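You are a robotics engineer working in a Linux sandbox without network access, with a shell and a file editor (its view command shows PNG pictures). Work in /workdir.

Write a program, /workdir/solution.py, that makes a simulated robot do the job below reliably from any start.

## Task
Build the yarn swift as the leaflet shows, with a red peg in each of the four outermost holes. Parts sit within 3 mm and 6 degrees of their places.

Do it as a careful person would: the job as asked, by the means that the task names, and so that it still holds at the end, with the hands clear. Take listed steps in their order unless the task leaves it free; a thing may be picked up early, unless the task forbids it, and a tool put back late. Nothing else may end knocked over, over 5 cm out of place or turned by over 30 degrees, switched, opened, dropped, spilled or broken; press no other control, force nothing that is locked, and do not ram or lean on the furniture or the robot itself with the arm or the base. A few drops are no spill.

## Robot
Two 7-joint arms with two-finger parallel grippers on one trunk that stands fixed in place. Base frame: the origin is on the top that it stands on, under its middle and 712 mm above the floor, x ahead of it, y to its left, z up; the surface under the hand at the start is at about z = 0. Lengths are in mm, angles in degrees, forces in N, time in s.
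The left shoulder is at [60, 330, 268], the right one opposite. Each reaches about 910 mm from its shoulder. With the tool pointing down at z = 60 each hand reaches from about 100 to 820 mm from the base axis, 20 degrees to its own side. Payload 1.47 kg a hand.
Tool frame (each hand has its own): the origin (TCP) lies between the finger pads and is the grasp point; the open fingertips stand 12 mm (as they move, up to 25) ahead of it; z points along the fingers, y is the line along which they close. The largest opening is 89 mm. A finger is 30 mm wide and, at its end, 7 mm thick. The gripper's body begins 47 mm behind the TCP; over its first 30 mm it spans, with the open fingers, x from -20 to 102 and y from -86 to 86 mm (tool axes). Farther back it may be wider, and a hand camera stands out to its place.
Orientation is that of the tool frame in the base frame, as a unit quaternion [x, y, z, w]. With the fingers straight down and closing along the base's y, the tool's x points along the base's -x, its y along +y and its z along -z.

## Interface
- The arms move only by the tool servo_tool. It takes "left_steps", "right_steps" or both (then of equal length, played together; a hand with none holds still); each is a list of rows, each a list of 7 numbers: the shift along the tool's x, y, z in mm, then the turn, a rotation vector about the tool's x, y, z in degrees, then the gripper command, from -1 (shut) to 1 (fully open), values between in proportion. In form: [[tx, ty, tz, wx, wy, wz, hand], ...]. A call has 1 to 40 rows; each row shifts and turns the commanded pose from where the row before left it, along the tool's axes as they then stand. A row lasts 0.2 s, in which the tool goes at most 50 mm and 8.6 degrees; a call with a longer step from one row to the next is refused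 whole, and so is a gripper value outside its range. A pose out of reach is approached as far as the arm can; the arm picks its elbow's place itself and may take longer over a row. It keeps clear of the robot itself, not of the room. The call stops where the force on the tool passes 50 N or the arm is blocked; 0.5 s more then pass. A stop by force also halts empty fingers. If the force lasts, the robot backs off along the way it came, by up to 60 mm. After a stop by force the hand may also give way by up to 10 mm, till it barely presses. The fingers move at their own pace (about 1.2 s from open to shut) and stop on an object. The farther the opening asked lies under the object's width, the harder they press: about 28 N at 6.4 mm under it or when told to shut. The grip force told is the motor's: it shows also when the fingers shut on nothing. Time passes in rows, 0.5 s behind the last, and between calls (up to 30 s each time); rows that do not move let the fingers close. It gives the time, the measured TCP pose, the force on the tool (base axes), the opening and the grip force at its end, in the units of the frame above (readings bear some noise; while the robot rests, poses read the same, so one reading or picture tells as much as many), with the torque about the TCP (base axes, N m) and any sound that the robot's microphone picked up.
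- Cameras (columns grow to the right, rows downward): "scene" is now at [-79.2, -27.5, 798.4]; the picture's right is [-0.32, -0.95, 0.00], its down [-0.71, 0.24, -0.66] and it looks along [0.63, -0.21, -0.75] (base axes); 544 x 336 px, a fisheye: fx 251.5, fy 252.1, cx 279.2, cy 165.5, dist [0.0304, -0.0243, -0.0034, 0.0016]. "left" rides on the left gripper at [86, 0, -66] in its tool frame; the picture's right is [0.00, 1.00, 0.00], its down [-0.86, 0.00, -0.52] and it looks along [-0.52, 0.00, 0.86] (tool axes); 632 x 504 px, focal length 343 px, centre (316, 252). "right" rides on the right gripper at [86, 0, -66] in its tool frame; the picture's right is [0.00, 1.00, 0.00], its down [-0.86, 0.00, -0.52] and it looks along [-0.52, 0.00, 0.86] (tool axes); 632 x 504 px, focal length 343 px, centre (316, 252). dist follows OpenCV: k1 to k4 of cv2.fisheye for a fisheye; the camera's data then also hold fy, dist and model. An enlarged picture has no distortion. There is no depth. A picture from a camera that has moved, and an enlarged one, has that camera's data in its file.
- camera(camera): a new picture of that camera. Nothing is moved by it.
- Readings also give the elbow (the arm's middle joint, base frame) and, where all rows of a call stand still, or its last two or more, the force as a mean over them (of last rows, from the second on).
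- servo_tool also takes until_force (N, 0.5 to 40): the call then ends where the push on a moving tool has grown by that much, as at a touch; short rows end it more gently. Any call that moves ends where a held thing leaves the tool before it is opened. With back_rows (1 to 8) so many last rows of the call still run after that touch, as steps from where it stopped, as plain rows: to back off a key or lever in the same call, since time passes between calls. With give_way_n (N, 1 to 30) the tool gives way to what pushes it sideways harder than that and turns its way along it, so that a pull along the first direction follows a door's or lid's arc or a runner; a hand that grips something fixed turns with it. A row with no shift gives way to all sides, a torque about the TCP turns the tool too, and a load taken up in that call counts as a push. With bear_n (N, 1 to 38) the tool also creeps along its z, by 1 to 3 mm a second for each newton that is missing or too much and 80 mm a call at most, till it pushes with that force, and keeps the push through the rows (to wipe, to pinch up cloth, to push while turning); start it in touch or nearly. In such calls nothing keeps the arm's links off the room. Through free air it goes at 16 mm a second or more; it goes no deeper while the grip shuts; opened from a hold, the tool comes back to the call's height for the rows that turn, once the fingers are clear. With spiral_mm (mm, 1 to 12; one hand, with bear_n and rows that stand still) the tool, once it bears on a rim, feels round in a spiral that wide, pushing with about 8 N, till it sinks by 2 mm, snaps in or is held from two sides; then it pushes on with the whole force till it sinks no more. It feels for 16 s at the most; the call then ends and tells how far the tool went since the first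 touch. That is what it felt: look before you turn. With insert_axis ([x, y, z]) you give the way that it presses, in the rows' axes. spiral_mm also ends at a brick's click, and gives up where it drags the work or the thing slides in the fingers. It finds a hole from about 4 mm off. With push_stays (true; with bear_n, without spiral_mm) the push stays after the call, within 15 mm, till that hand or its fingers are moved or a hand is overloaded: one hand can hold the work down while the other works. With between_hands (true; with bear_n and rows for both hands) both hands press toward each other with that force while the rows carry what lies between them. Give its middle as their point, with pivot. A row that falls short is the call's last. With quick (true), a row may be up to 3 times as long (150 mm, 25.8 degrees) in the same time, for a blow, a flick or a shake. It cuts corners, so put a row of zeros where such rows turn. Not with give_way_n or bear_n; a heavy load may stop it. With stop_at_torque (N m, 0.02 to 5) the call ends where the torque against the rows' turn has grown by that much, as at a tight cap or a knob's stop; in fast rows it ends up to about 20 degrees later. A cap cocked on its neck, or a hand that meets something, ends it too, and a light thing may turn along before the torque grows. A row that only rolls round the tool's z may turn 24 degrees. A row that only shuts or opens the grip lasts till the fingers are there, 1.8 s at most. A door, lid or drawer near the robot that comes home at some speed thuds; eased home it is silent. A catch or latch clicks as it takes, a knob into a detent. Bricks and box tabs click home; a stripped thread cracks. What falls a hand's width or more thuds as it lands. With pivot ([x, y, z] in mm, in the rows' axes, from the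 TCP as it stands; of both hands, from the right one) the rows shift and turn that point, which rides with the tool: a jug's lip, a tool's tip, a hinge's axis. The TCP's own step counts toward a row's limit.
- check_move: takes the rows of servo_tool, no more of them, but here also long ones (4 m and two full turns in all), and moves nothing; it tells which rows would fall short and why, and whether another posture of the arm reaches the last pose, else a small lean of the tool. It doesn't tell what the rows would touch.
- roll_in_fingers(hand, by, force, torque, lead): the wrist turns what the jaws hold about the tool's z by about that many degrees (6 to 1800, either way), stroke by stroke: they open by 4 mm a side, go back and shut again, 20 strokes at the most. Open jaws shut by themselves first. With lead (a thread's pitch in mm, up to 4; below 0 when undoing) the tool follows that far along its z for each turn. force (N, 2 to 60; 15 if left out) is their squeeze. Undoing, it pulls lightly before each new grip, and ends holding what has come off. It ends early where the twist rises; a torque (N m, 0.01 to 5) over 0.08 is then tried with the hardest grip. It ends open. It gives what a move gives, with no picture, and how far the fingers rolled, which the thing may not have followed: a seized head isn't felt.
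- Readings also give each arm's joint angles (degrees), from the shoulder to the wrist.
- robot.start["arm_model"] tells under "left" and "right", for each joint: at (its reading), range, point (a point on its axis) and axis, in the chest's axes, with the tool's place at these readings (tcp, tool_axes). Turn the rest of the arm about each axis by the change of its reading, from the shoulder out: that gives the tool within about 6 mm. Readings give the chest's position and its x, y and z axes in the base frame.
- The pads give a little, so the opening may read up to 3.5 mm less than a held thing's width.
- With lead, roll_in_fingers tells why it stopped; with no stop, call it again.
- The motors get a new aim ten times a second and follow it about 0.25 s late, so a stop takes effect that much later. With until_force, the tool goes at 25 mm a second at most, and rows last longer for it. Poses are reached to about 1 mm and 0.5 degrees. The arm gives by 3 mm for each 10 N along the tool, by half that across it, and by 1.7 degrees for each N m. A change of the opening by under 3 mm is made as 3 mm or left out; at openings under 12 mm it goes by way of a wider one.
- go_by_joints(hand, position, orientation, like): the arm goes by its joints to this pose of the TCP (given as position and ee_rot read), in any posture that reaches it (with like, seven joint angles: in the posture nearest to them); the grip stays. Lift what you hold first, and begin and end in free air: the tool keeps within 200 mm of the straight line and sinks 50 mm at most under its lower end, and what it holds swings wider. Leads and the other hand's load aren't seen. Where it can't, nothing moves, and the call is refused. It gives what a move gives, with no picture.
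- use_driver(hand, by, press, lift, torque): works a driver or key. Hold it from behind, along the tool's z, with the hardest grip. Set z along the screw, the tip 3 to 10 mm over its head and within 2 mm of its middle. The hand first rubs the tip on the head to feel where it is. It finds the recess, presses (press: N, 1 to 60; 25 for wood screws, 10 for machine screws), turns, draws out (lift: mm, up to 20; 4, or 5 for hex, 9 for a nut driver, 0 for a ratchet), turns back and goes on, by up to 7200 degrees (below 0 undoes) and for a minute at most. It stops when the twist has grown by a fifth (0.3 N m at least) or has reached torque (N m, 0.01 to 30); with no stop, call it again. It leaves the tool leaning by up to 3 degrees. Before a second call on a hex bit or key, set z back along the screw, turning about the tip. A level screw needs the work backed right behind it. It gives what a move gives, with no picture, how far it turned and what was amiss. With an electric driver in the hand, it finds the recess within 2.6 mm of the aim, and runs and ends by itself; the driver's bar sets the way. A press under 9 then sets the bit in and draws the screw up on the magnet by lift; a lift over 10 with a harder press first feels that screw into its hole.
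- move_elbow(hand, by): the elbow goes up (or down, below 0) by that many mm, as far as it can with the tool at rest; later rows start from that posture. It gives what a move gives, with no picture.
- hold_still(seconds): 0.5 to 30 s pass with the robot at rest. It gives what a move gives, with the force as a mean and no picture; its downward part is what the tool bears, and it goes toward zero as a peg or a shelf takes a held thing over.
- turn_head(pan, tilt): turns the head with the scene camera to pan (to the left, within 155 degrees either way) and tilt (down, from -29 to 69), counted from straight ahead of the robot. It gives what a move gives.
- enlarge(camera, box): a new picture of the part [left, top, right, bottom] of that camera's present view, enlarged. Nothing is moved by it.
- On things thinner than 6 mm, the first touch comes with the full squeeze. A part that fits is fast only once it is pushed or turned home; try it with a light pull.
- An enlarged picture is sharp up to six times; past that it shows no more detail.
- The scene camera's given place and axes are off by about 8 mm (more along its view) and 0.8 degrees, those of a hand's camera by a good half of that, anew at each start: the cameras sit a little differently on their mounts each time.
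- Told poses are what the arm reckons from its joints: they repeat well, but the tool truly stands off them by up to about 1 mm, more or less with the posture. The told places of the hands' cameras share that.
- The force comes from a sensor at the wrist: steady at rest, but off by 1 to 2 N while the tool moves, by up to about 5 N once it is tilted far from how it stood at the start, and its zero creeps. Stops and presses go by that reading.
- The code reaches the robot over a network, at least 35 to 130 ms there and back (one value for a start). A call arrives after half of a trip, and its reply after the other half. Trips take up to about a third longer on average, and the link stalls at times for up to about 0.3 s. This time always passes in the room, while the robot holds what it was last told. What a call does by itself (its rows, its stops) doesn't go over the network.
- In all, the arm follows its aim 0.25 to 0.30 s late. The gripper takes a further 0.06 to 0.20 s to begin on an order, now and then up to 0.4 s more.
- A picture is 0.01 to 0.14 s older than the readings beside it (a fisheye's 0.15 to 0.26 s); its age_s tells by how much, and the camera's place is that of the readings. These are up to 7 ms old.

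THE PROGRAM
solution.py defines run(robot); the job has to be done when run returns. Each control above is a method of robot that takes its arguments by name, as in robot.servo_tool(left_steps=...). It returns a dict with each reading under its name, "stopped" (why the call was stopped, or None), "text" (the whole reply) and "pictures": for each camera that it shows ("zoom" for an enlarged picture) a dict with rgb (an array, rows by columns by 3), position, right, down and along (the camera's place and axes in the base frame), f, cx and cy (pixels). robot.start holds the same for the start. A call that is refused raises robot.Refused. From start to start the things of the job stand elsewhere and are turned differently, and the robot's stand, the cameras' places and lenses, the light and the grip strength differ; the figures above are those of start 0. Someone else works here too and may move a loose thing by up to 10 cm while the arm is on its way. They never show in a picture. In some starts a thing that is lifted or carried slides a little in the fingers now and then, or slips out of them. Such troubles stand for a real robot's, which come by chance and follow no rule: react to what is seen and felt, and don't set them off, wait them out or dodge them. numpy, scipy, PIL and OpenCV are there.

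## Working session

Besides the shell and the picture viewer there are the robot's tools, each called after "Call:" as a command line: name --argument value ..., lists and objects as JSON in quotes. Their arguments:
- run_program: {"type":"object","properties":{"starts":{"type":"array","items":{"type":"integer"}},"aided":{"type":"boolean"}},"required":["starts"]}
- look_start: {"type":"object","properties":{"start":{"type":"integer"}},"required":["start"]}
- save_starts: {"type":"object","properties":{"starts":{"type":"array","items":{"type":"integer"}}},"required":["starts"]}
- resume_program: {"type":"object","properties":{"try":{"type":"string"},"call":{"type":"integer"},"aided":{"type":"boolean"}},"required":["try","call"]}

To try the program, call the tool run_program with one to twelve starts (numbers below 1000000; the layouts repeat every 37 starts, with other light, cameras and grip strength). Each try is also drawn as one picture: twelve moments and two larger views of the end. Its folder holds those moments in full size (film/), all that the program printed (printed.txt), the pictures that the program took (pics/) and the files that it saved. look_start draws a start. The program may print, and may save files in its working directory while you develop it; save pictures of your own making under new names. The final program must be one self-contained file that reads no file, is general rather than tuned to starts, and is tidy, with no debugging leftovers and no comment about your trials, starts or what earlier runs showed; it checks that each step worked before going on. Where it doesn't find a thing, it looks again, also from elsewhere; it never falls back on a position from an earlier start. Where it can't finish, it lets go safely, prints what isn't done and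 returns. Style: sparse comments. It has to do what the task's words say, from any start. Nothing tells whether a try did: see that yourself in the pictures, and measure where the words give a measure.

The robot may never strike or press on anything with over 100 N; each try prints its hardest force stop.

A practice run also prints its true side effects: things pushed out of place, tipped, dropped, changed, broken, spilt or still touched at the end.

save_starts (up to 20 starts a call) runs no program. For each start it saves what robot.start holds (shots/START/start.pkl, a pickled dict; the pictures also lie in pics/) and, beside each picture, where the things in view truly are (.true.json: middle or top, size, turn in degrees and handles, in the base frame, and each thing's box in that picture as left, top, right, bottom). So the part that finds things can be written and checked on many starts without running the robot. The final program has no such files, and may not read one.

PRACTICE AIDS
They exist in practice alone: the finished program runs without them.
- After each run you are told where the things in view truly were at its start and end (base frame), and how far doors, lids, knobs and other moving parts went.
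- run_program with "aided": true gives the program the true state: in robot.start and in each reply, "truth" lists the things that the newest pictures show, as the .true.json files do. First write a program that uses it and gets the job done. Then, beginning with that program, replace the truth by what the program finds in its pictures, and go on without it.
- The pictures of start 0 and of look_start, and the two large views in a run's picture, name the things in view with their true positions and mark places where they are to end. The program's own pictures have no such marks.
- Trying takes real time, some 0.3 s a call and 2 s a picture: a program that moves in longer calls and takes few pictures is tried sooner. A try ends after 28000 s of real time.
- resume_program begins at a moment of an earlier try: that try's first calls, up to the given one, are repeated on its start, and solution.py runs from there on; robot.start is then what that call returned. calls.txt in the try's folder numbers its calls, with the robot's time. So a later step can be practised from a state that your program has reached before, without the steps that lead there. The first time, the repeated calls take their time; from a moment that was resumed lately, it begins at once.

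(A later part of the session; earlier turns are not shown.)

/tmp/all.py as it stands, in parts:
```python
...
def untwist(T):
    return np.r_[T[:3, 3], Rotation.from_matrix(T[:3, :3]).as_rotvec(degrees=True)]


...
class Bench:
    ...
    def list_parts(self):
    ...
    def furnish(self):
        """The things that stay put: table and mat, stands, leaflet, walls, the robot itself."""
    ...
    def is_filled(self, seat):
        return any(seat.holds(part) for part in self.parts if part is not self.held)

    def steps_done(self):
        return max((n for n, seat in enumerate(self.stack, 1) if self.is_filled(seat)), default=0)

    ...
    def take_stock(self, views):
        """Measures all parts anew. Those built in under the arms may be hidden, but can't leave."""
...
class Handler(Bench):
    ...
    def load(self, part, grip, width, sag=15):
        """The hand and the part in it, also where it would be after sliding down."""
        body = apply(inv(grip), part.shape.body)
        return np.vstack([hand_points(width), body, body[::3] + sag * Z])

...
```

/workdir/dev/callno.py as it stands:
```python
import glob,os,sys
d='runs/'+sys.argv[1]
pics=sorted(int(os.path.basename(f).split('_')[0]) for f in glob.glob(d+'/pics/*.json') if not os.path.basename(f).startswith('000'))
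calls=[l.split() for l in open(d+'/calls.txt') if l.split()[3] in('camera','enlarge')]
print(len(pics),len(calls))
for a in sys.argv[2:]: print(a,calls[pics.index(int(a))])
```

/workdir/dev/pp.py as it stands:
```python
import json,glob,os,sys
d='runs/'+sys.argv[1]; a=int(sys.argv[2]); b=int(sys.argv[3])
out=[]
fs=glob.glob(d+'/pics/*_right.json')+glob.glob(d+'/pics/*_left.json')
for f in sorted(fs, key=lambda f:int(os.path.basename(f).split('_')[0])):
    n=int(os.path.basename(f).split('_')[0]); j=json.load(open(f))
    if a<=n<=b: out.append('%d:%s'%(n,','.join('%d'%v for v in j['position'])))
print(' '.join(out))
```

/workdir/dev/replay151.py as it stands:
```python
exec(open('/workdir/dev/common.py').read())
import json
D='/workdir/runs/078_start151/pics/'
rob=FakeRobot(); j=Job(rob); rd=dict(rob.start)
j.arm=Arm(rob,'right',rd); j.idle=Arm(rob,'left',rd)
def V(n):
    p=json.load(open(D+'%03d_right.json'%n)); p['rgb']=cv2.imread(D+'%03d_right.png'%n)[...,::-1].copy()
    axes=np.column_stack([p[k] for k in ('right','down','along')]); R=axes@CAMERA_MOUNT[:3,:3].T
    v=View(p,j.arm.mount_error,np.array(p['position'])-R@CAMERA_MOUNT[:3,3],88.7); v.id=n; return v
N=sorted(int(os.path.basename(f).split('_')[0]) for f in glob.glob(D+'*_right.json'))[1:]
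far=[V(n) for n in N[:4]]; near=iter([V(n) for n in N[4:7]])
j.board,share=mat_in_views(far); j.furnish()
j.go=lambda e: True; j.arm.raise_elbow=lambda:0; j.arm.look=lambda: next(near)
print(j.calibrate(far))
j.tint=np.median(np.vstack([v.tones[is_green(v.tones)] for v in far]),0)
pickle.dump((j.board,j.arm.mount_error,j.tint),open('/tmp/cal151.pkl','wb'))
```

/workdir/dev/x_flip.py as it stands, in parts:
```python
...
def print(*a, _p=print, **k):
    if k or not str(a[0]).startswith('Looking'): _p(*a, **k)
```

```bash
cd /workdir && cat src/g_handle.py | sed -n 1,330p
```

```text
# ---------------------------------------------------------------- handling

HOVER = 30
RESTING = 1.3  # a gap under a peg's shoulder that can't be told from none
FINGER_ROOM = ((24, 8), (12, 6), (12, 3), (7, 1.5), (4, 1))  # spare opening, margin; best first

Plan = namedtuple("Plan", "grip width spare way_out seat")


def is_upright(pose):
    return abs(pose[2, 2]) > 0.7


def grips(shape, pose):
    """Ways to hold a shape as it lies: cost, tool pose and the width between the fingers."""
    axes, leans, rolls = pose[:3, :3], (0, 15, 30, -15, -30), (0,)

    def pinch(origin, along, yaw, pitch, width, depth):
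        corner = np.clip(pitch / 3, -15, 15)
        rise = (15 - abs(corner)) * abs(np.sin(np.radians(pitch)))
        return (origin @ tool_pose((along, 0, rise - depth), yaw, pitch)
                @ shift(-corner, 0, -finger_reach(width)))

    if shape.is_round and abs(axes[2, 2]) > 0.5:
        origin = pose @ turn(x=0 if axes[2, 2] > 0 else 180)
        width = 2 * shape.half[0]
        for yaw, pitch in itertools.product(range(0, 360, 15), leans):
            if shape is COLLAR:
                yield abs(pitch) / 8, pinch(origin, 0, yaw, pitch, width, 7), width
            else:
                yield abs(pitch) / 8, origin @ tool_pose((0, 0, 33), yaw, pitch), width
        if abs(axes[2, 2]) > 0.9:
            return
    if shape.is_round:
        along, across = axes[:, 2], unit(np.cross(UP, axes[:, 2]))
        width, height = 2 * shape.half[0], shape.half[0]
        spots = (0,) if shape is COLLAR else (26, -47, *range(-40, 47, 12))
        leans, gaps, rolls = leans + (45, -45), (1.5, height - 2.5), (0, 8, -8, 15, -15, 23, -23)
    else:
        k = 1 if abs(axes[2, 1]) < abs(axes[2, 2]) else 2
        along, across = axes[:, 0], axes[:, k] * np.sign(np.cross(axes[:, 0], axes[:, k])[2])
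        width, height = 2 * shape.half[k], shape.half[3 - k]
        spots = [side * (shape.half[1] + d) for d in range(23, int(0.7 * shape.half[0]), 15)
                 for side in (-1, 1)]
        gaps = (2.5, 6, height)
    origin = frame(np.column_stack([along, across, np.cross(along, across)]), pose[:3, 3])
    for spot, yaw, pitch, gap in itertools.product(spots, (0, 180), leans, gaps):
        if shape is PEG:
            width = 2 * np.interp(spot + np.arange(-15, 16), *shape.profile.T[::-1]).max()
        depth = min(height - gaps[0], height - gap + abs(pitch) / 12)
        for roll in rolls if gap == gaps[-1] else (0,):
            yield (abs(pitch) / 6 + abs(roll) / 4 + abs(abs(spot) - abs(spots[0])) / 8 + gap / 2,
                   pinch(origin @ turn(x=roll), spot, yaw, pitch, width, depth), width)


def strokes(shape, pose):
    """Ways to move a shape under the shut fingers: its shift, theirs, and where they may press.

    A corner of the fingertips draws it along; a pin is moved sideways by rolling it under them.
    """
    def press(spot, yaw, pitch, corner):
        top = apply(pose, shape.axis * shape.half * spot)
        top[2] = body[norm((body - top)[:, :2]) < 12, 2].max()
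        return tool_pose(top, yaw, pitch) @ shift(-corner, 0, -finger_reach(0))

    body, along = apply(pose, shape.body), heading(pose[:3, :3] @ shape.axis)
    corners = [press(spot, yaw, pitch, pitch / 2)
               for pitch in (30, -30) for spot in (0, 0.5, -0.5) for yaw in range(0, 360, 20)]
    for aside in range(0, 360, 90 if shape in PINS else 15):
        way = apply(turn(z=along + aside), X)
        if shape in PINS and aside % 180:
            for run in (22, 15, 10, 7):
                rolled = run * shape.half[0] / np.interp(0, *shape.profile.T[::-1])
                yield way * rolled + 3 * UP, way * (rolled + run), [
                    shift(*way * (13 - run)) @ press(0.1, heading(way) + yaw, 0, 0)
                    for yaw in (*range(-50, 51, 10), *range(130, 231, 10))]
        else:
            yield from ((way * distance, way * distance, corners) for distance in (30, 70, 140))


def alike(shape):
    """The turns after which a shape looks the same."""
    flips = (0, 180) if shape is COLLAR else (0,)
    return [turn(z=spin) @ turn(x=flip)
            for spin in range(0, 360, 15 if shape.is_round else 180) for flip in flips]


class Handler(Bench):
    """Takes parts and puts them into seats."""

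    def load(self, part, grip, width, sag=15):
        """The hand and the part in it, also where it would be after sliding down."""
        body = apply(inv(grip), part.shape.body)
        return np.vstack([hand_points(width), body, body[::3] + sag * Z])

    def puts(self, grip, seats):
        """For a grip: cost and seat of each way round in which the part can be put down."""
        for rank, seat in enumerate(seats):
            pose = seat.pose
            for symmetry in alike(seat.shape):
                put = pose @ symmetry @ grip
                if angle(put[:3, 2], -UP) < 33 and abs(put[2, 1]) < 0.15:
                    cost = rank / 2 + self.arm.strain(put) + 20 * abs(put[2, 1])
                    if np.isfinite(cost):
                        yield cost, seat.turned(symmetry)

    def has_room(self, part, seat, grip, width, margin=5.0):
        way, hand = column(seat.pose @ grip, seat.depth + HOVER), hand_points(width + 7 + margin)
        return (is_clear(way, hand, self.things(part) + self.ground + seat.beside, 0.5)
                and is_clear(way, hand, self.fixtures + self.keep_out, margin))

    def way_out(self, part, pick, width):
        """Shifts that free a part: upward, and aside first if anything is over it."""
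        body, load = part.shape.body, self.load(part, inv(part.pose) @ pick, width, 0)
        things, fixed = self.things(part), self.fixtures + self.keep_out
        rise = 25 + next((z for z in range(5, 120, 5)
                          if is_clear([lifted(part.pose, z)], body, things + self.ground, 2)), 5)
        if self.is_mounted(part):
            out = shift(*part.pose[:3, 2] * part.pose[2, 2] * 15)
            return [out, lifted(out, rise - 15)]
        up = column(lifted(pick, 10), 150)
        if is_clear(up, load, fixed, 5) and is_clear(up, load, things, -1.5):
            return [shift(z=rise)]
        for margin, distance, slope, spare, direction in itertools.product(
                (1, -2), (15, 30, 60, 100), (0, 0.6), (3, 0), range(0, 360, 30)):
            aside = apply(turn(z=direction), (1, 0, slope)) * distance
            slide = [shift(*aside * t + 4 * UP) @ pick for t in np.linspace(0.3, 1, 6)]
            if (is_clear(slide, load, things + fixed, margin + spare)
                    and is_clear(column(lifted(slide[-1], 10), 150), load, things + fixed, 5)
                    and np.isfinite(self.arm.strain(slide[-1]))):
                return [shift(z=4), shift(*aside + 4 * UP), shift(*aside + rise * UP)]
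        return None

    def jitter(self):
        """A chance cost that keeps a choice which fails from being made over and over."""
        return 3 * max(0, self.setbacks - 1) * RANDOM.random()

    def picks(self, part, pose):
        """Cost, tool pose, width and spare opening of each grip that has room if a part lies so."""
        solids = [s for s in self.obstacles(part) + self.helping if s is not self.leaflet_edge]
        for cost, pick, width in grips(part.shape, pose):
            cost += self.arm.strain(pick) + self.jitter()
            if np.isfinite(cost) and is_clear([pick], hand_points(width), self.ground + solids, 0):
                way_in = [backed(pick, distance) for distance in range(0, 81, 16)]
                for cramp, (spare, margin) in enumerate(FINGER_ROOM):
                    hand = hand_points(width + spare)
                    # As a last resort, a fingertip may nudge the leaflet back a little.
                    nudge = max(0, margin - self.leaflet_edge.distance(apply(pick, hand)).min())
                    if (nudge <= 8 * (cramp == len(FINGER_ROOM) - 1)
                            and is_clear([pick], hand, self.ground, 0)
                            and is_clear(way_in, hand, solids, margin)):
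                        yield cost + 1.5 * cramp + 3 * nudge, pick, width, spare
                        break

    def plan(self, part, seats):
        """A grip and a seat such that the arm can take the part and put it there."""
        arm, picks, options = self.arm, list(self.picks(part, part.pose)), []
        for n, (cost, pick, _, _) in enumerate(picks):
            grip, spin = inv(part.pose) @ pick, arm.to_polar(pick)[3]
            for put_cost, seat in self.puts(grip, seats):
                spinning = abs(arm.to_polar(seat.pose @ grip)[3] - spin) / 150
                options.append((cost + put_cost + spinning, n, seat))
        failures = np.zeros(len(picks))
        for _, n, seat in sorted(options, key=lambda option: option[0]):
            _, pick, width, spare = picks[n]
            grip = inv(part.pose) @ pick
            if failures[n] >= 4 or not self.has_room(part, seat, grip, width):
                continue
            way_out = self.way_out(part, pick, width)
            approach = way_out and next(self.free_routes(backed(pick, 80), width + spare), None)
            carry = approach and next(self.routes(
                way_out[-1] @ pick, lifted(seat.pose @ grip, seat.depth + HOVER),
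                self.load(part, grip, width), self.obstacles(part)), None)
            if carry and arm.can_follow(approach, [pick], carry, [seat.pose @ grip]):
                note('plan', part.name, '%.1f' % picks[n][0], failures.sum(), spare, way_out[-1][:3, 3], arm.to_polar(pick), arm.to_polar(seat.pose @ grip), 'z %.0f' % carry[0][2, 3])  #D
                return Plan(grip, width, spare, way_out, seat)
            failures[n] += 1 if approach and arm.can_follow(approach, [pick]) else 4
            if np.count_nonzero(failures) > 30:
                break
        note('no plan', part.name, len(picks), len(options), failures.sum())  #D
        return None

    def take(self, part, plan):
        arm, views = self.arm, []
        arm.set_fingers(plan.width + plan.spare)
        if not self.go(backed(part.pose @ plan.grip, 80)):
            raise Trouble(f"there is no way to the {part.name}")
        doubtful = not part.shape.is_round or part.shape is SPINDLE and not is_upright(part.pose)
        for distance in (40, 0):
            views.append(arm.look())
            views.append(arm.zoom(views[-1], part.centre, 55))
            if not (self.locate(part, [part.pose], views)
                    and support([(views[-2], part.shape, part.pose, self.hiding(part))]) > 0.5
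                    or self.helping):
                self.forget(part)
                raise Trouble(f"the {part.name} isn't where it was seen")
            pick, top = part.pose @ plan.grip, part.pose[:, 2]
            if doubtful and not distance and not self.helping:
                self.locate(part, [part.pose, part.pose @ turn(x=180)], views[1::2])
                if top @ part.pose[:, 2] < 0:
                    raise Trouble(f"the {part.name} lies the other way up")
            arm.move([backed(pick, distance + 38), backed(pick, distance)], stride=5, touch=6)
            if arm.pose[2, 3] > pick[2, 3] + distance + 3:
                raise Trouble(f"the fingers met something above the {part.name}")
        arm.shut(plan.width)
        note('shut', arm.opening, plan.width, moved(part.pose @ plan.grip, arm.pose))  #D
        self.held, self.width, self.in_hand = part, arm.opening, inv(arm.pose) @ part.pose
        self.in_hand[1, 3] = 0
        self.dismiss_helper()
        way_out = [step @ arm.pose for step in plan.way_out]
        if any(hole.is_near(part, 30, 20, 42) for hole in self.holes):
            arm.move(way_out[:1], stride=1)
        arm.move(way_out, stride=10)
        self.close_look(None, apply(arm.pose, self.in_hand[:3, 3]))

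    def is_holding(self):
        return self.held is not None and self.arm.opening > self.width - 8

    def measure_held(self, views):
        """Sees how the part sits in the fingers, in which it may have slid or swung."""
        part, tool = self.held, self.arm.pose
        if not self.is_holding():
            raise Trouble(f"the {part.name} slipped out of the fingers")
        pads = tool @ shift(z=finger_reach(self.width) - 10)
        play = 1.5 if part.shape.is_round else 0.4
        sigma = (3, 0.5, 3, play, 4, play)
        part.pose = tool @ self.in_hand
        slid = [shift(z=-drop) @ pads @ turn(y=swing) @ inv(pads) @ part.pose
                for drop in (0, 7, 14, 21, 28, -7) for swing in range(-28, 29, 7)]
        unmoved = support([(view, part.shape, part.pose, self.hiding(part)) for view in views])
        # The spindle mirrors what is near it, so only a clearly better fit means that it moved.
        least = max(ENOUGH, unmoved + (0.07 if part.shape is SPINDLE else -0.02))
        share = self.locate(part, [part.pose], views, sigma, pads, least) or unmoved
        if share < SURE and not (self.locate(part, slid + [part.pose], views, sigma, pads, least)
                                 or share > ENOUGH):
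            raise Trouble(f"the {part.name} can't be made out in the fingers")
        self.in_hand = inv(tool) @ part.pose

    def measure_swift(self, base, views):
        """Measures the feet, then the arms, which turn and rock; tells whether the base is seen."""
        built = self.built_parts()
        stages = [(built[:2], built, (1, 1, 0.5, 0, 0, 0.1 if built[4:] else 0.3)),
                  (built[4:], built[4:], (1.5, 1.5, 0.3, 1, 1, 1.5))]
        for bar in sorted(built[4:6], key=lambda bar: bar is base) if built[5:] else ():
            group = [bar] + self.pegs_in(bar)
            stages.append((group, group, (0.5, 0.5, 0.3, 0.5, 2, 1)))
        for group, movers, sigma in stages:
            if group:
                items = [(part.shape, part.pose, self.hiding(part)) for part in group]
                share, motion = fit(items, views, level(group[0].pose), sigma)
                note('swift', group[0].name, len(group), '%.2f' % share, moved(group[0].pose, motion @ group[0].pose), truth(group[0], motion @ group[0].pose))  #D
                for part in movers if share > ENOUGH else ():
                    part.pose = motion @ part.pose
        return share > FAINT

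    def close_look(self, base, point):
        """Measures the held part and its base in the same pictures; tells if the base was seen."""
        view = self.arm.look()
        views = [view, self.arm.zoom(view, point, 55)]
        self.measure_held(views)
        return base is None or self.measure_swift(base, views)

    def carry(self, seat):
        part, grip = self.held, inv(self.in_hand)
        return self.travel(self.routes(self.arm.pose, lifted(seat.pose @ grip, seat.depth + HOVER),
                                       self.load(part, grip, self.width), self.obstacles(part)),
                           [seat.pose @ grip], 30)

    def align(self, seat):
        """Brings the held part to just above the mouth of its seat."""
        part, arm = self.held, self.arm
        bottom = -Z * part.shape.half[2]
        for attempt in range(9):
            if not self.close_look(seat.base, apply(seat.pose, bottom) + UP * (seat.depth + 15)):
                raise Trouble("the swift isn't as it was seen")
            goal = lifted(seat.pose, seat.depth + 4)
            if seat.base and part.shape in THREADED:
                goal[:2, 3] = apply(self.spindle.pose, Z * SPINDLE.half[2])[:2]
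            error = apply(goal, bottom) - apply(part.pose, bottom)
            askew = norm(untwist(goal @ inv(part.pose))[3:])
            note('align', error, '%.1f' % askew)  #D
            if norm(error[:2]) < 0.5 + 0.1 * attempt and abs(error[2]) < 1.5 and askew < 1.2:
                return
            if not self.has_room(part, seat, inv(self.in_hand), self.width, 0):
                raise Trouble(f"the {part.name} sits too far askew in the fingers")
            target = goal @ inv(self.in_hand)
            if arm.move([lifted(target, max(6, -error[2])), target], stride=4, touch=8):
                arm.move([lifted(arm.pose, 15)], stride=8)
        raise Trouble(f"the {part.name} can't be lined up")

    def shoulder_gap(self, seat):
        """How far a peg has still to go into its hole; infinite unless it is straight in it."""
        peg = self.held
        if not self.close_look(seat.base, seat.pose[:3, 3] - 20 * UP):
            return np.inf
        eye, mouth = apply(inv(peg.pose), [(self.arm.pose @ CAMERA_MOUNT)[:3, 3], apply(
            seat.base.pose @ seat.offset, PEG_SHOULDER * Z)])
        # A second measure of the mouth: where the line of sight to it meets the peg's axis.
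        sight = mouth - eye
        met = eye - sight * (eye[:2] @ sight[:2]) / (sight[:2] @ sight[:2])
        gap = PEG_SHOULDER - (met[2] + mouth[2]) / 2
        note('gap %.1f (%.1f) z %.1f miss %.1f off %.1f' % (gap, PEG_SHOULDER - met[2], peg.centre[2], norm(met[:2]), norm(mouth[:2])), truth(peg, peg.pose))  #D
        is_in = norm(met[:2]) < 1.4 and norm(mouth[:2]) < 2.5 and gap < seat.depth - 2
        return gap if is_in and angle(peg.pose[:3, 2], UP) < 2.2 else np.inf

    def drop_to(self, height):
        """How far the held part's middle is above a height."""
        return (self.arm.pose @ self.in_hand)[2, 3] - height

    def zigzag(self, seat, start, end, inward=0.0):
        """Takes the held peg from one height to another, swaying so that its arm doesn't cling."""
        drops = self.drop_to(np.linspace(start, end, max(5, int(abs(end - start) / 0.3))))
        left = np.arange(len(drops))[::-1]
        sways = np.minimum(1.6, 0.35 * left) * (-1) ** left - inward * (1 - left / left[0]) ** 2
        outward = seat.base.pose[:3, 0] * np.sign(seat.offset[0, 3])
        self.arm.move([shift(*sway * outward - drop * UP) @ self.arm.pose
                       for sway, drop in zip(sways, drops)], 1.5, touch=5)

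    def gap_at(self, seat, height):
        for tolerance in (0.3, 0.5, 0.6, 0.7):
            if abs(self.drop_to(height)) > tolerance:
                self.arm.move([lifted(self.arm.pose, -0.85 * self.drop_to(height))], 1.5, touch=5)
        return self.shoulder_gap(seat)

    def settle(self, seat, resting):
        """Lowers an entered peg in stages; tells whether its shoulder came to rest on the arm."""
        rest, before = self.true_place(seat)[2, 3] - 0.35, -np.inf
        for rock in (TEAL_ROCK, 0, -TEAL_ROCK) if seat.base.shape is TEAL_ARM else (0, -0.8):
```

```bash
cd /workdir && cat src/g_handle.py | sed -n 330,540p; python - <<'E'
import cv2,numpy as np,glob
d='runs/078_start151/pics/'
ns=[1143,1146,1166,1170]
ims=[cv2.putText(cv2.imread(d+f'{n}_right.png'),str(n),(5,25),0,0.8,(0,0,255),2) for n in ns]
cv2.imwrite('pics/a.png',np.vstack([np.hstack(ims[:2]),np.hstack(ims[2:])]))
E
python dev/callno.py 078_start151 1098 1143; awk '$1>=985 && $1<=1040' runs/078_start151/calls.txt | awk '{printf "%s:%s:%s ",$1,$2,$4}'
```

```text
        for rock in (TEAL_ROCK, 0, -TEAL_ROCK) if seat.base.shape is TEAL_ARM else (0, -0.8):
            gap = self.gap_at(seat, rest + rock)
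            if resting < gap < np.inf and not rock:
                self.zigzag(seat, rest + 0.5, rest)
                gap = self.gap_at(seat, rest)
            if gap == np.inf:
                break
            now = self.held.centre[2] - gap
            if before - now > 1.4:  # the arm gave way, and may want to come back up
                if self.gap_at(seat, before + 0.5) < resting + 0.3:
                    return True
                gap = self.gap_at(seat, rest + rock)
            if gap < resting - rock / 4:
                return True
            before = now
        return False

    def lower_peg(self, seat, resting):
        """Works a peg into its hole until its shoulder just rests, or else out again.

        The arms tip at the least push, and if they rock they throw the pegs out.
        """
        mouth = seat.pose[2, 3] + seat.depth
        # Drawn outward by its first peg, the teal arm would slip off the collar's rim.
        is_first = seat.base.shape is TEAL_ARM and not any(map(self.is_filled, self.holes[2:]))
        excess = norm((seat.pose[:3, 3] - self.foot.centre)[:2]) - PEG_HOLES[-1]
        self.zigzag(seat, mouth + 2, mouth - 6, is_first * np.clip(excess + 0.3, 0, 1))
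        if self.shoulder_gap(seat) < np.inf:
            self.straighten(seat)
            if self.settle(seat, resting):
                return True
        self.zigzag(seat, self.held.centre[2], mouth + 1)
        return False

    def lower(self, seat, attempt):
        """Lowers the held part until it rests; tells whether it went into its seat."""
        part, arm = self.held, self.arm
        if seat.base and part.shape is PEG:
            return self.lower_peg(seat, RESTING + 0.4 * attempt)
        end = shift(*self.true_place(seat)[:3, 3] - 1.5 * UP - part.centre) @ arm.pose
        touched = arm.move([end], stride=2, touch=5)
        for way in (X, -X, Y, -Y, 2 * X, -2 * X, 2 * Y, -2 * Y):
            left = arm.pose[2, 3] - end[2, 3]
            if not touched or left < 3.5 or not seat.depth:
                break
            aside = shift(*seat.pose[:3, :3] @ way * 0.8) @ end
            touched = arm.move([lifted(aside, left), lifted(aside, left - 3), end], 2, touch=7)
        self.close_look(seat.base, seat.pose[:3, 3] - UP * part.shape.half[2] / 2)
        note('lowered', touched, arm.pose[:3, 3] - end[:3, 3], untwist(inv(seat.pose) @ part.pose))  #D
        return seat.is_near(part, 4, 5)

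    def true_place(self, seat):
        """A seat's pose if the spindle stands straight and the arms lie as in the leaflet."""
        if seat.base is None:
            return seat.pose
        hub = lifted(level(self.foot.pose), JIG[2, 3] - self.foot.centre[2])
        yaw = 45 * round(heading((inv(hub) @ seat.base.pose)[:, 0]) / 45)
        return hub @ shift(z=ARM_HEIGHT * (seat.base is not self.foot)) @ turn(z=yaw) @ seat.offset

    def straighten(self, seat):
        """Draws the entered part, and with it the spindle and the arms, over its true place."""
        part, arm, hub = self.held, self.arm, self.foot.centre
        is_last = self.loose_parts() == [part]
        slack = 6 if part.shape is PEG and not is_last else 1
        for _ in range(3):
            place, rotor = self.true_place(seat), self.built_parts()[4:]
            error = (place[:3, 3] - part.centre) * (1, 1, 0)
            swing = 0 if part.shape.is_round else heading((place @ inv(level(part.pose)))[:, 0])
            path = [shift(*error) @ swung(part.centre, swing) @ arm.pose]
            for bar in rotor[:2] if is_last else ():
                lag = wrap(heading(bar.pose[:, 0]) - heading(self.stack[3].pose[:, 0]), 90)
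                note('lag', bar.name, '%.2f' % lag)  #D
                if bar is not seat.base and abs(lag) > 0.5:
                    path.insert(0, swung(hub, -np.sign(lag) * LAP_PLAY) @ path[0])
            note('straighten', error, '%.2f' % swing)  #D
            if norm(error) < slack and abs(swing) < 0.3 and len(path) == 1 or not is_clear(
                    path, hand_points(self.width + 12), self.fixtures + self.keep_out, 1):
                return
            arm.move(path, stride=1.5, touch=4)
            if norm(error) > 4 and part.shape is PEG:
                swing = heading(place[:3, 3] - hub) - heading(part.centre - hub)
            for other in rotor if abs(swing) > LAP_PLAY else ():
                other.pose = swung(hub, swing) @ other.pose
            self.close_look(seat.base, place[:3, 3])

    def release(self):
        part, self.held = self.held, None
        self.arm.set_fingers(self.arm.opening + 12)
        self.arm.move([lifted(self.arm.pose, 60)], stride=15)
        return part

    def insert(self, seat):
        """Puts the part that hovers over its seat into it, and sees that it stays there."""
        part, arm = self.held, self.arm
        for attempt in range(3):
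            self.align(seat)
            above = lifted(arm.pose, 5)
            if self.lower(seat, attempt):
                break
            arm.move([above], stride=2)
        else:
            raise Trouble(f"the {part.name} doesn't go in")
        if seat.base and part.shape in THREADED:
            self.straighten(seat)
        self.release()
        view = arm.look()
        views = [view, arm.zoom(view, part.centre, 60)]
        if seat.base:
            self.measure_swift(seat.base, views)
        if not self.locate(part, [seat.pose], views):
            part.pose = None
            raise Trouble(f"the {part.name} isn't where it was put")
        if seat.base and part.shape in (COLLAR, PLAIN_ARM):
            self.track(self.spindle, views)

    def fetch(self, part, plan):
        self.take(part, plan)
        if not self.carry(plan.seat):
            raise Trouble(f"there is no way for the {part.name}")

    def transfer(self, part, seats):
        """Moves a part into one of the seats; tells whether there was a way to try."""
        plan = self.plan(part, seats)
        if plan:
            self.fetch(part, plan)
            self.insert(plan.seat)
            self.arm.raise_elbow()
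        return plan is not None

    def drags(self, part):
        """Paths on which the shut fingers bring a part to where it has more grips."""
        solids, options = self.obstacles(part) + self.ground, []
        for motion, stroke, presses in strokes(part.shape, part.pose):
            places = [shift(*motion * t) @ part.pose for t in np.linspace(0.2, 1, 9)]
            if is_clear(places, part.shape.body, solids, -3):
                count = len(list(itertools.islice(self.picks(part, places[-1]), 30)))
                if count > 1:
                    cost = abs(norm(motion) - 30) / 30 - count / 6 + self.jitter()
                    options.append((cost, stroke, presses))
        for _, stroke, presses in sorted(options, key=lambda option: option[0]):
            paths = (column(press, 80)[::-1]
                     + [shift(*stroke * t) @ press for t in np.linspace(0, 1, 12)]
                     + column(shift(*stroke) @ press, 80) for press in presses)
            yield from itertools.islice(
                (path for path in paths if max(map(self.arm.strain, path[::6])) < 8
                 and is_clear(path, hand_points(0), solids, 1)), 0, 12, 4)

    def drag(self, part):
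        """Draws a part out of a corner; tells whether there was a way to try."""
        arm = self.arm
        for path in itertools.islice(self.drags(part), 10):
            arm.set_fingers(0)
            if self.travel(self.free_routes(path[0], 0), path, 45):
                note('drag', part.name, arm.to_polar(path[0]), moved(path[0], path[-1]))  #D
                if arm.move([lifted(path[0], -50), lifted(path[0], -86)], stride=3, touch=4):
                    arm.move([arm.pose] * 5 + [path[-1] @ inv(path[0]) @ arm.pose], stride=1.5,
                             bear_n=6, insert_axis=(-arm.pose[2, :3]).tolist())
                arm.move([lifted(arm.pose, 80)], stride=15)
                self.take_stock(self.survey())
                return True
        return False

    def station(self, roll=0, radius=555, height=230, lean=90):
        """Where the other hand holds a part: level, and pointing along the mat."""
        azimuth = -65 * np.sign(self.idle.base[1])
        return self.idle.from_polar((azimuth, radius, height, 0, 0, -lean)) @ turn(z=roll)

    def helper_path(self):
        midway = self.station(0, 400, 300, 45)
        return (self.idle.sweep(self.parked, midway)[::2]
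                + self.idle.sweep(midway, self.station(0, 510))[::2])

    def dismiss_helper(self):
        if self.helping:
            helper, self.helping = self.idle, []
            helper.set_fingers(50)
            helper.move([helper.pose @ shift(z=-45)], stride=15)
            helper.move(self.helper_path()[::-1])

    def hand_over(self, seat, before, after):
        """Gives the hovering part to the other hand, which then rolls it over."""
        part, arm, helper = self.held, self.arm, self.idle
        self.close_look(None, seat.pose[:3, 3] + HOVER * UP)
        if not self.has_room(part, seat, inv(self.in_hand), self.width, 0):
            raise Trouble(f"the {part.name} sits too far askew in the fingers")
        arm.move([seat.pose @ inv(self.in_hand)], stride=10)
        self.helping = hand_solids(self.station(after), 25)
        helper.set_fingers(50)
        helper.move(self.helper_path() + [self.station(before, 510)])
        helper.move([self.station(before)], stride=5, touch=10)
        helper.shut(2 * part.shape.half.min())
        self.release()
        arm.move([lifted(arm.pose, 70)])
        helper.move([self.station(0), self.station(after)])
        part.pose = self.station(after) @ inv(self.station(before)) @ seat.pose

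    def turn_over(self, part):
        """Leaves a part right way up in the other hand; tells whether there was a way to try."""
        is_pin = part.shape in PINS
        upright = level(self.station() @ turn(y=-90)) @ (
            shift(12, 0, 28) if is_pin else shift(part.shape.half[0] - 10))
        for before, after in itertools.permutations((0, 90, -90), 2):
            if part.shape is not COLLAR and is_pin == (after == 0):
                offered = self.station(before) @ inv(self.station(after)) @ upright
                plan = self.plan(part, [Seat(part.shape, None, offered, 0,
                                             hand_solids(self.station(before), 50))])
                if plan:
                    self.fetch(part, plan)
                    self.hand_over(plan.seat, before, after)
                    return True
        return False
526 526
1098 ['1041', '1396.5', 's', 'camera']
1143 ['1086', '1419.7', 's', 'camera']
985:1322.9:check_move 986:1325.7:servo_tool 987:1325.7:camera 988:1325.8:check_move 989:1328.4:servo_tool 990:1328.5:camera 991:1328.5:check_move 992:1331.3:servo_tool 993:1331.4:camera 994:1342.9:check_move 995:1344.7:servo_tool 996:1344.7:check_move 997:1350.3:servo_tool 998:1350.4:camera 999:1350.5:enlarge 1000:1353.3:servo_tool 1001:1353.4:camera 1002:1353.5:enlarge 1003:1356.3:servo_tool 1004:1357.7:servo_tool 1005:1359.7:servo_tool 1006:1359.8:camera 1007:1359.8:enlarge 1008:1360.0:check_move 1009:1365.4:servo_tool 1010:1365.5:camera 1011:1365.5:enlarge 1012:1368.2:servo_tool 1013:1368.3:camera 1014:1368.4:enlarge 1015:1370.3:servo_tool 1016:1370.3:camera 1017:1370.4:enlarge 1018:1372.2:servo_tool 1019:1372.3:camera 1020:1372.4:enlarge 1021:1373.7:servo_tool 1022:1373.8:camera 1023:1373.8:enlarge 1024:1375.1:servo_tool 1025:1376.9:servo_tool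 1026:1377.0:camera 1027:1377.1:enlarge 1028:1378.0:move_elbow 1029:1381.2:servo_tool 1030:1381.4:check_move 1031:1387.6:servo_tool 1032:1387.6:camera 1033:1387.7:check_move 1034:1390.5:servo_tool 1035:1390.6:camera 1036:1390.7:check_move 1037:1393.5:servo_tool 1038:1393.5:camera 1039:1393.6:check_move 1040:1396.4:servo_tool 
```

View /workdir/pics/a.png

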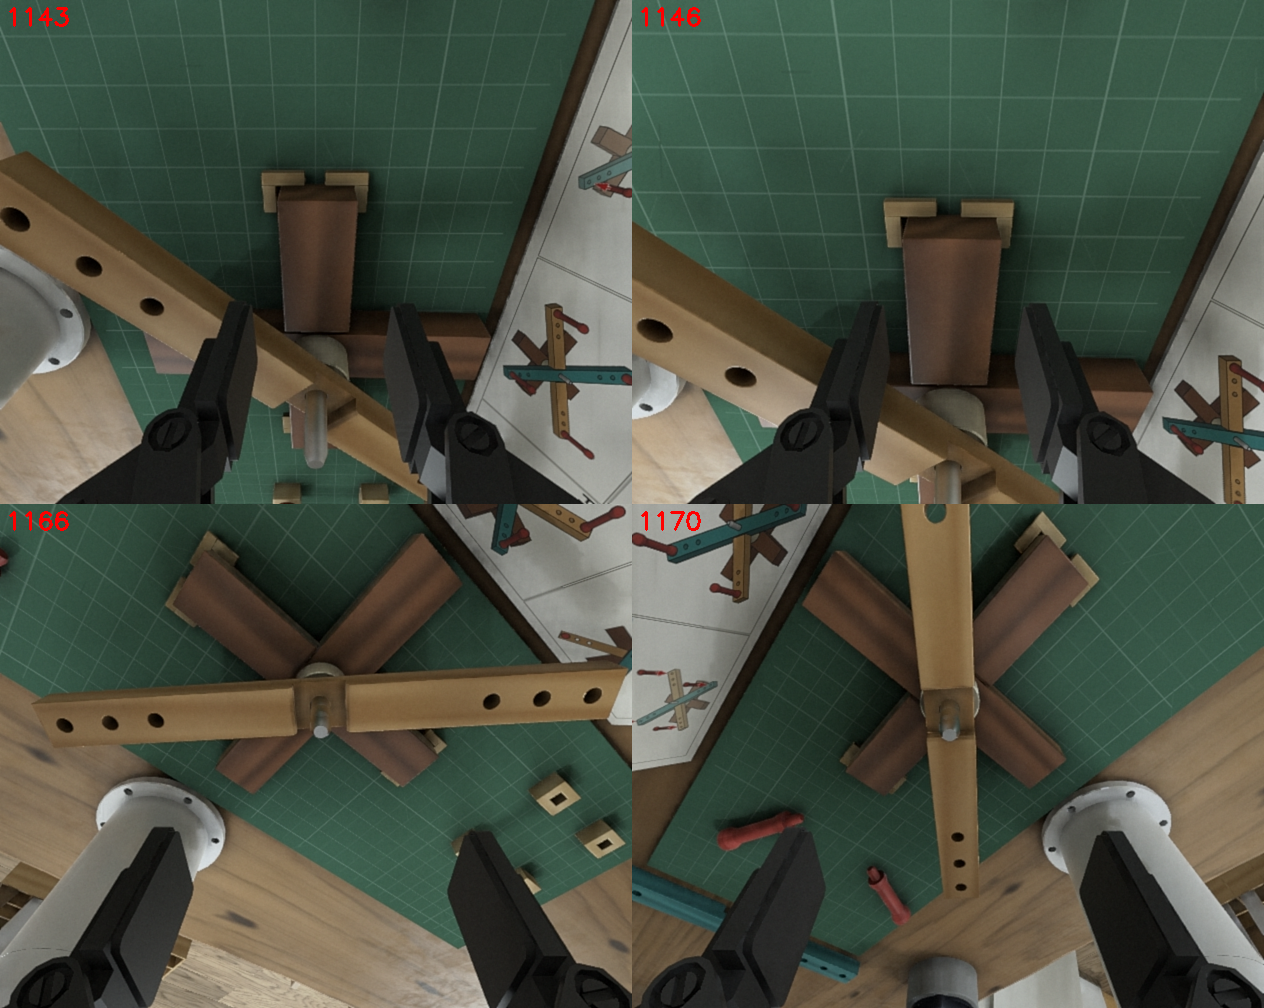

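```bash
cd /workdir && cat > dev/replay151c.py <<'E'
exec(open('/workdir/dev/replay151.py').read().split('N=sorted')[0])
j.board,m,j.tint=pickle.load(open('/tmp/cal151.pkl','rb')); j.arm.mount_error[:]=m; j.furnish(); j.list_parts()
j.go=lambda e: False
for part,seat in zip(j.parts[1:6],j.stack): part.pose=seat.pose
j.parts=j.parts[:6]
log=[]
def note(*a):
    if a[0] in('locate','MISS'): log.append('%s%s:%s'%(a[1][:3],'!'*(a[0]=='MISS'),a[4]))
    if a[0]=='board': log.append('board %s %s'%(a[1],a[2][:2]))
for ns in ((632,635,638,641),(645,648,651,654,657),(662,665,668,671,674),(678,681,684,687),(776,779,782,785),(819,822,825,828),(936,939,942,945),(949,952,955,958),(1014,1017,1020,1023),(1040,1043,1046,1049),(1089,1092,1095,1098)):
    log.clear()
    j.take_stock([V(n) for n in ns])
    print(ns[0],'done',j.steps_done(),[int(j.is_filled(s)) for s in j.stack],*log, untwist(j.foot.pose),flush=True)
E
timeout 560 python dev/replay151c.py; python dev/pp.py 078_start151 930 1040
```

```text
632 done 5 [1, 1, 1, 1, 1] board 0.80 [-0.01  0.14] bot:0.80 cro:0.60 spi:0.58 col:0.62 pla:0.83 tea:0.94 [ 286.72 -350.14   18.1    -0.3     0.31   89.93]
645 done 5 [1, 1, 1, 1, 1] board 0.84 [-0.07 -0.29] bot:0.74 cro:0.81 spi:0.66 col:0.61 pla:0.85 tea:0.91 [ 286.74 -350.3    17.96   -0.11    0.07   89.64]
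662 done 5 [1, 1, 1, 1, 1] board 0.75 [ 0.2  -0.02] bot:0.67 cro:0.80 spi:0.72 col!:0.56 pla:0.81 tea:0.88 [ 286.91 -350.44   16.61    0.     -0.3    89.8 ]
678 done 5 [1, 1, 1, 1, 1] board 0.79 [0.08 0.27] bot:0.85 cro!:0.51 spi:0.74 col:0.61 pla:0.85 tea:0.92 [ 286.84 -350.33   17.73   -0.13   -0.09   89.73]
776 done 4 [1, 1, 1, 1, 0] board 0.80 [-0.08 -0.04] bot:0.80 cro!:0.57 spi:0.60 col:0.60 pla:0.91 tea!:0.08 tea!:0.08 [ 286.6  -350.46   17.47   -0.08    0.09   89.81]
819 done 3 [1, 1, 1, 0, 0] board 0.81 [-0.08 -0.  ] bot:0.83 cro:0.62 spi:0.83 col:0.86 pla!:0.08 tea:0.94 pla!:0.11 [ 286.57 -350.36   17.64    0.16    0.16   89.69]
936 done 5 [1, 1, 1, 1, 1] board 0.70 [ 0.06 -0.05] bot:0.62 cro!:0.45 spi!:0.49 col!:0.10 pla!:0.00 tea!:0.00 pla:0.84 tea:0.92 [ 286.62 -350.39   17.79    0.02    0.13   89.78]
949 done 5 [1, 1, 1, 1, 1] board 0.77 [0.01 0.13] bot:0.83 cro:0.80 spi:0.70 col:0.65 pla:0.95 tea:0.94 [ 286.43 -350.23   17.29   -0.04   -0.     89.72]
1014 done 4 [1, 1, 1, 1, 0] board 0.79 [0.03 0.08] bot:0.84 cro:0.83 spi!:0.57 col:0.62 pla:0.92 tea!:0.07 tea!:0.06 [ 286.59 -350.19   17.57   -0.07    0.09   89.84]
1040 done 4 [1, 1, 1, 1, 0] board 0.77 [-0.02 -0.2 ] bot:0.80 cro:0.85 spi:0.75 col:0.79 pla:0.89 tea:0.92 [ 286.5  -350.47   17.63    0.03    0.27   89.68]
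1089 done 4 [1, 1, 1, 1, 0] board 0.76 [-0.07  0.31] bot:0.78 cro:0.84 spi:0.62 col:0.87 pla:0.89 tea:0.97 [ 286.42 -350.37   17.68    0.26    0.26   89.65]
936:465,-680,396 939:467,-461,396 942:467,-241,395 945:466,-21,396 949:467,9,394 952:465,-231,396 955:467,-471,397 958:469,-710,395 969:447,-303,266 974:435,-425,266 980:374,-261,224 983:375,-261,184 988:375,-263,209 992:417,65,124 995:426,65,91 998:427,66,91 1001:426,66,90 1004:425,65,85 1008:425,65,145 1014:466,-22,396 1017:466,-240,396 1020:467,-461,396 1023:468,-680,395 1029:356,-251,202 1032:368,-255,164 1040:467,-19,394
```

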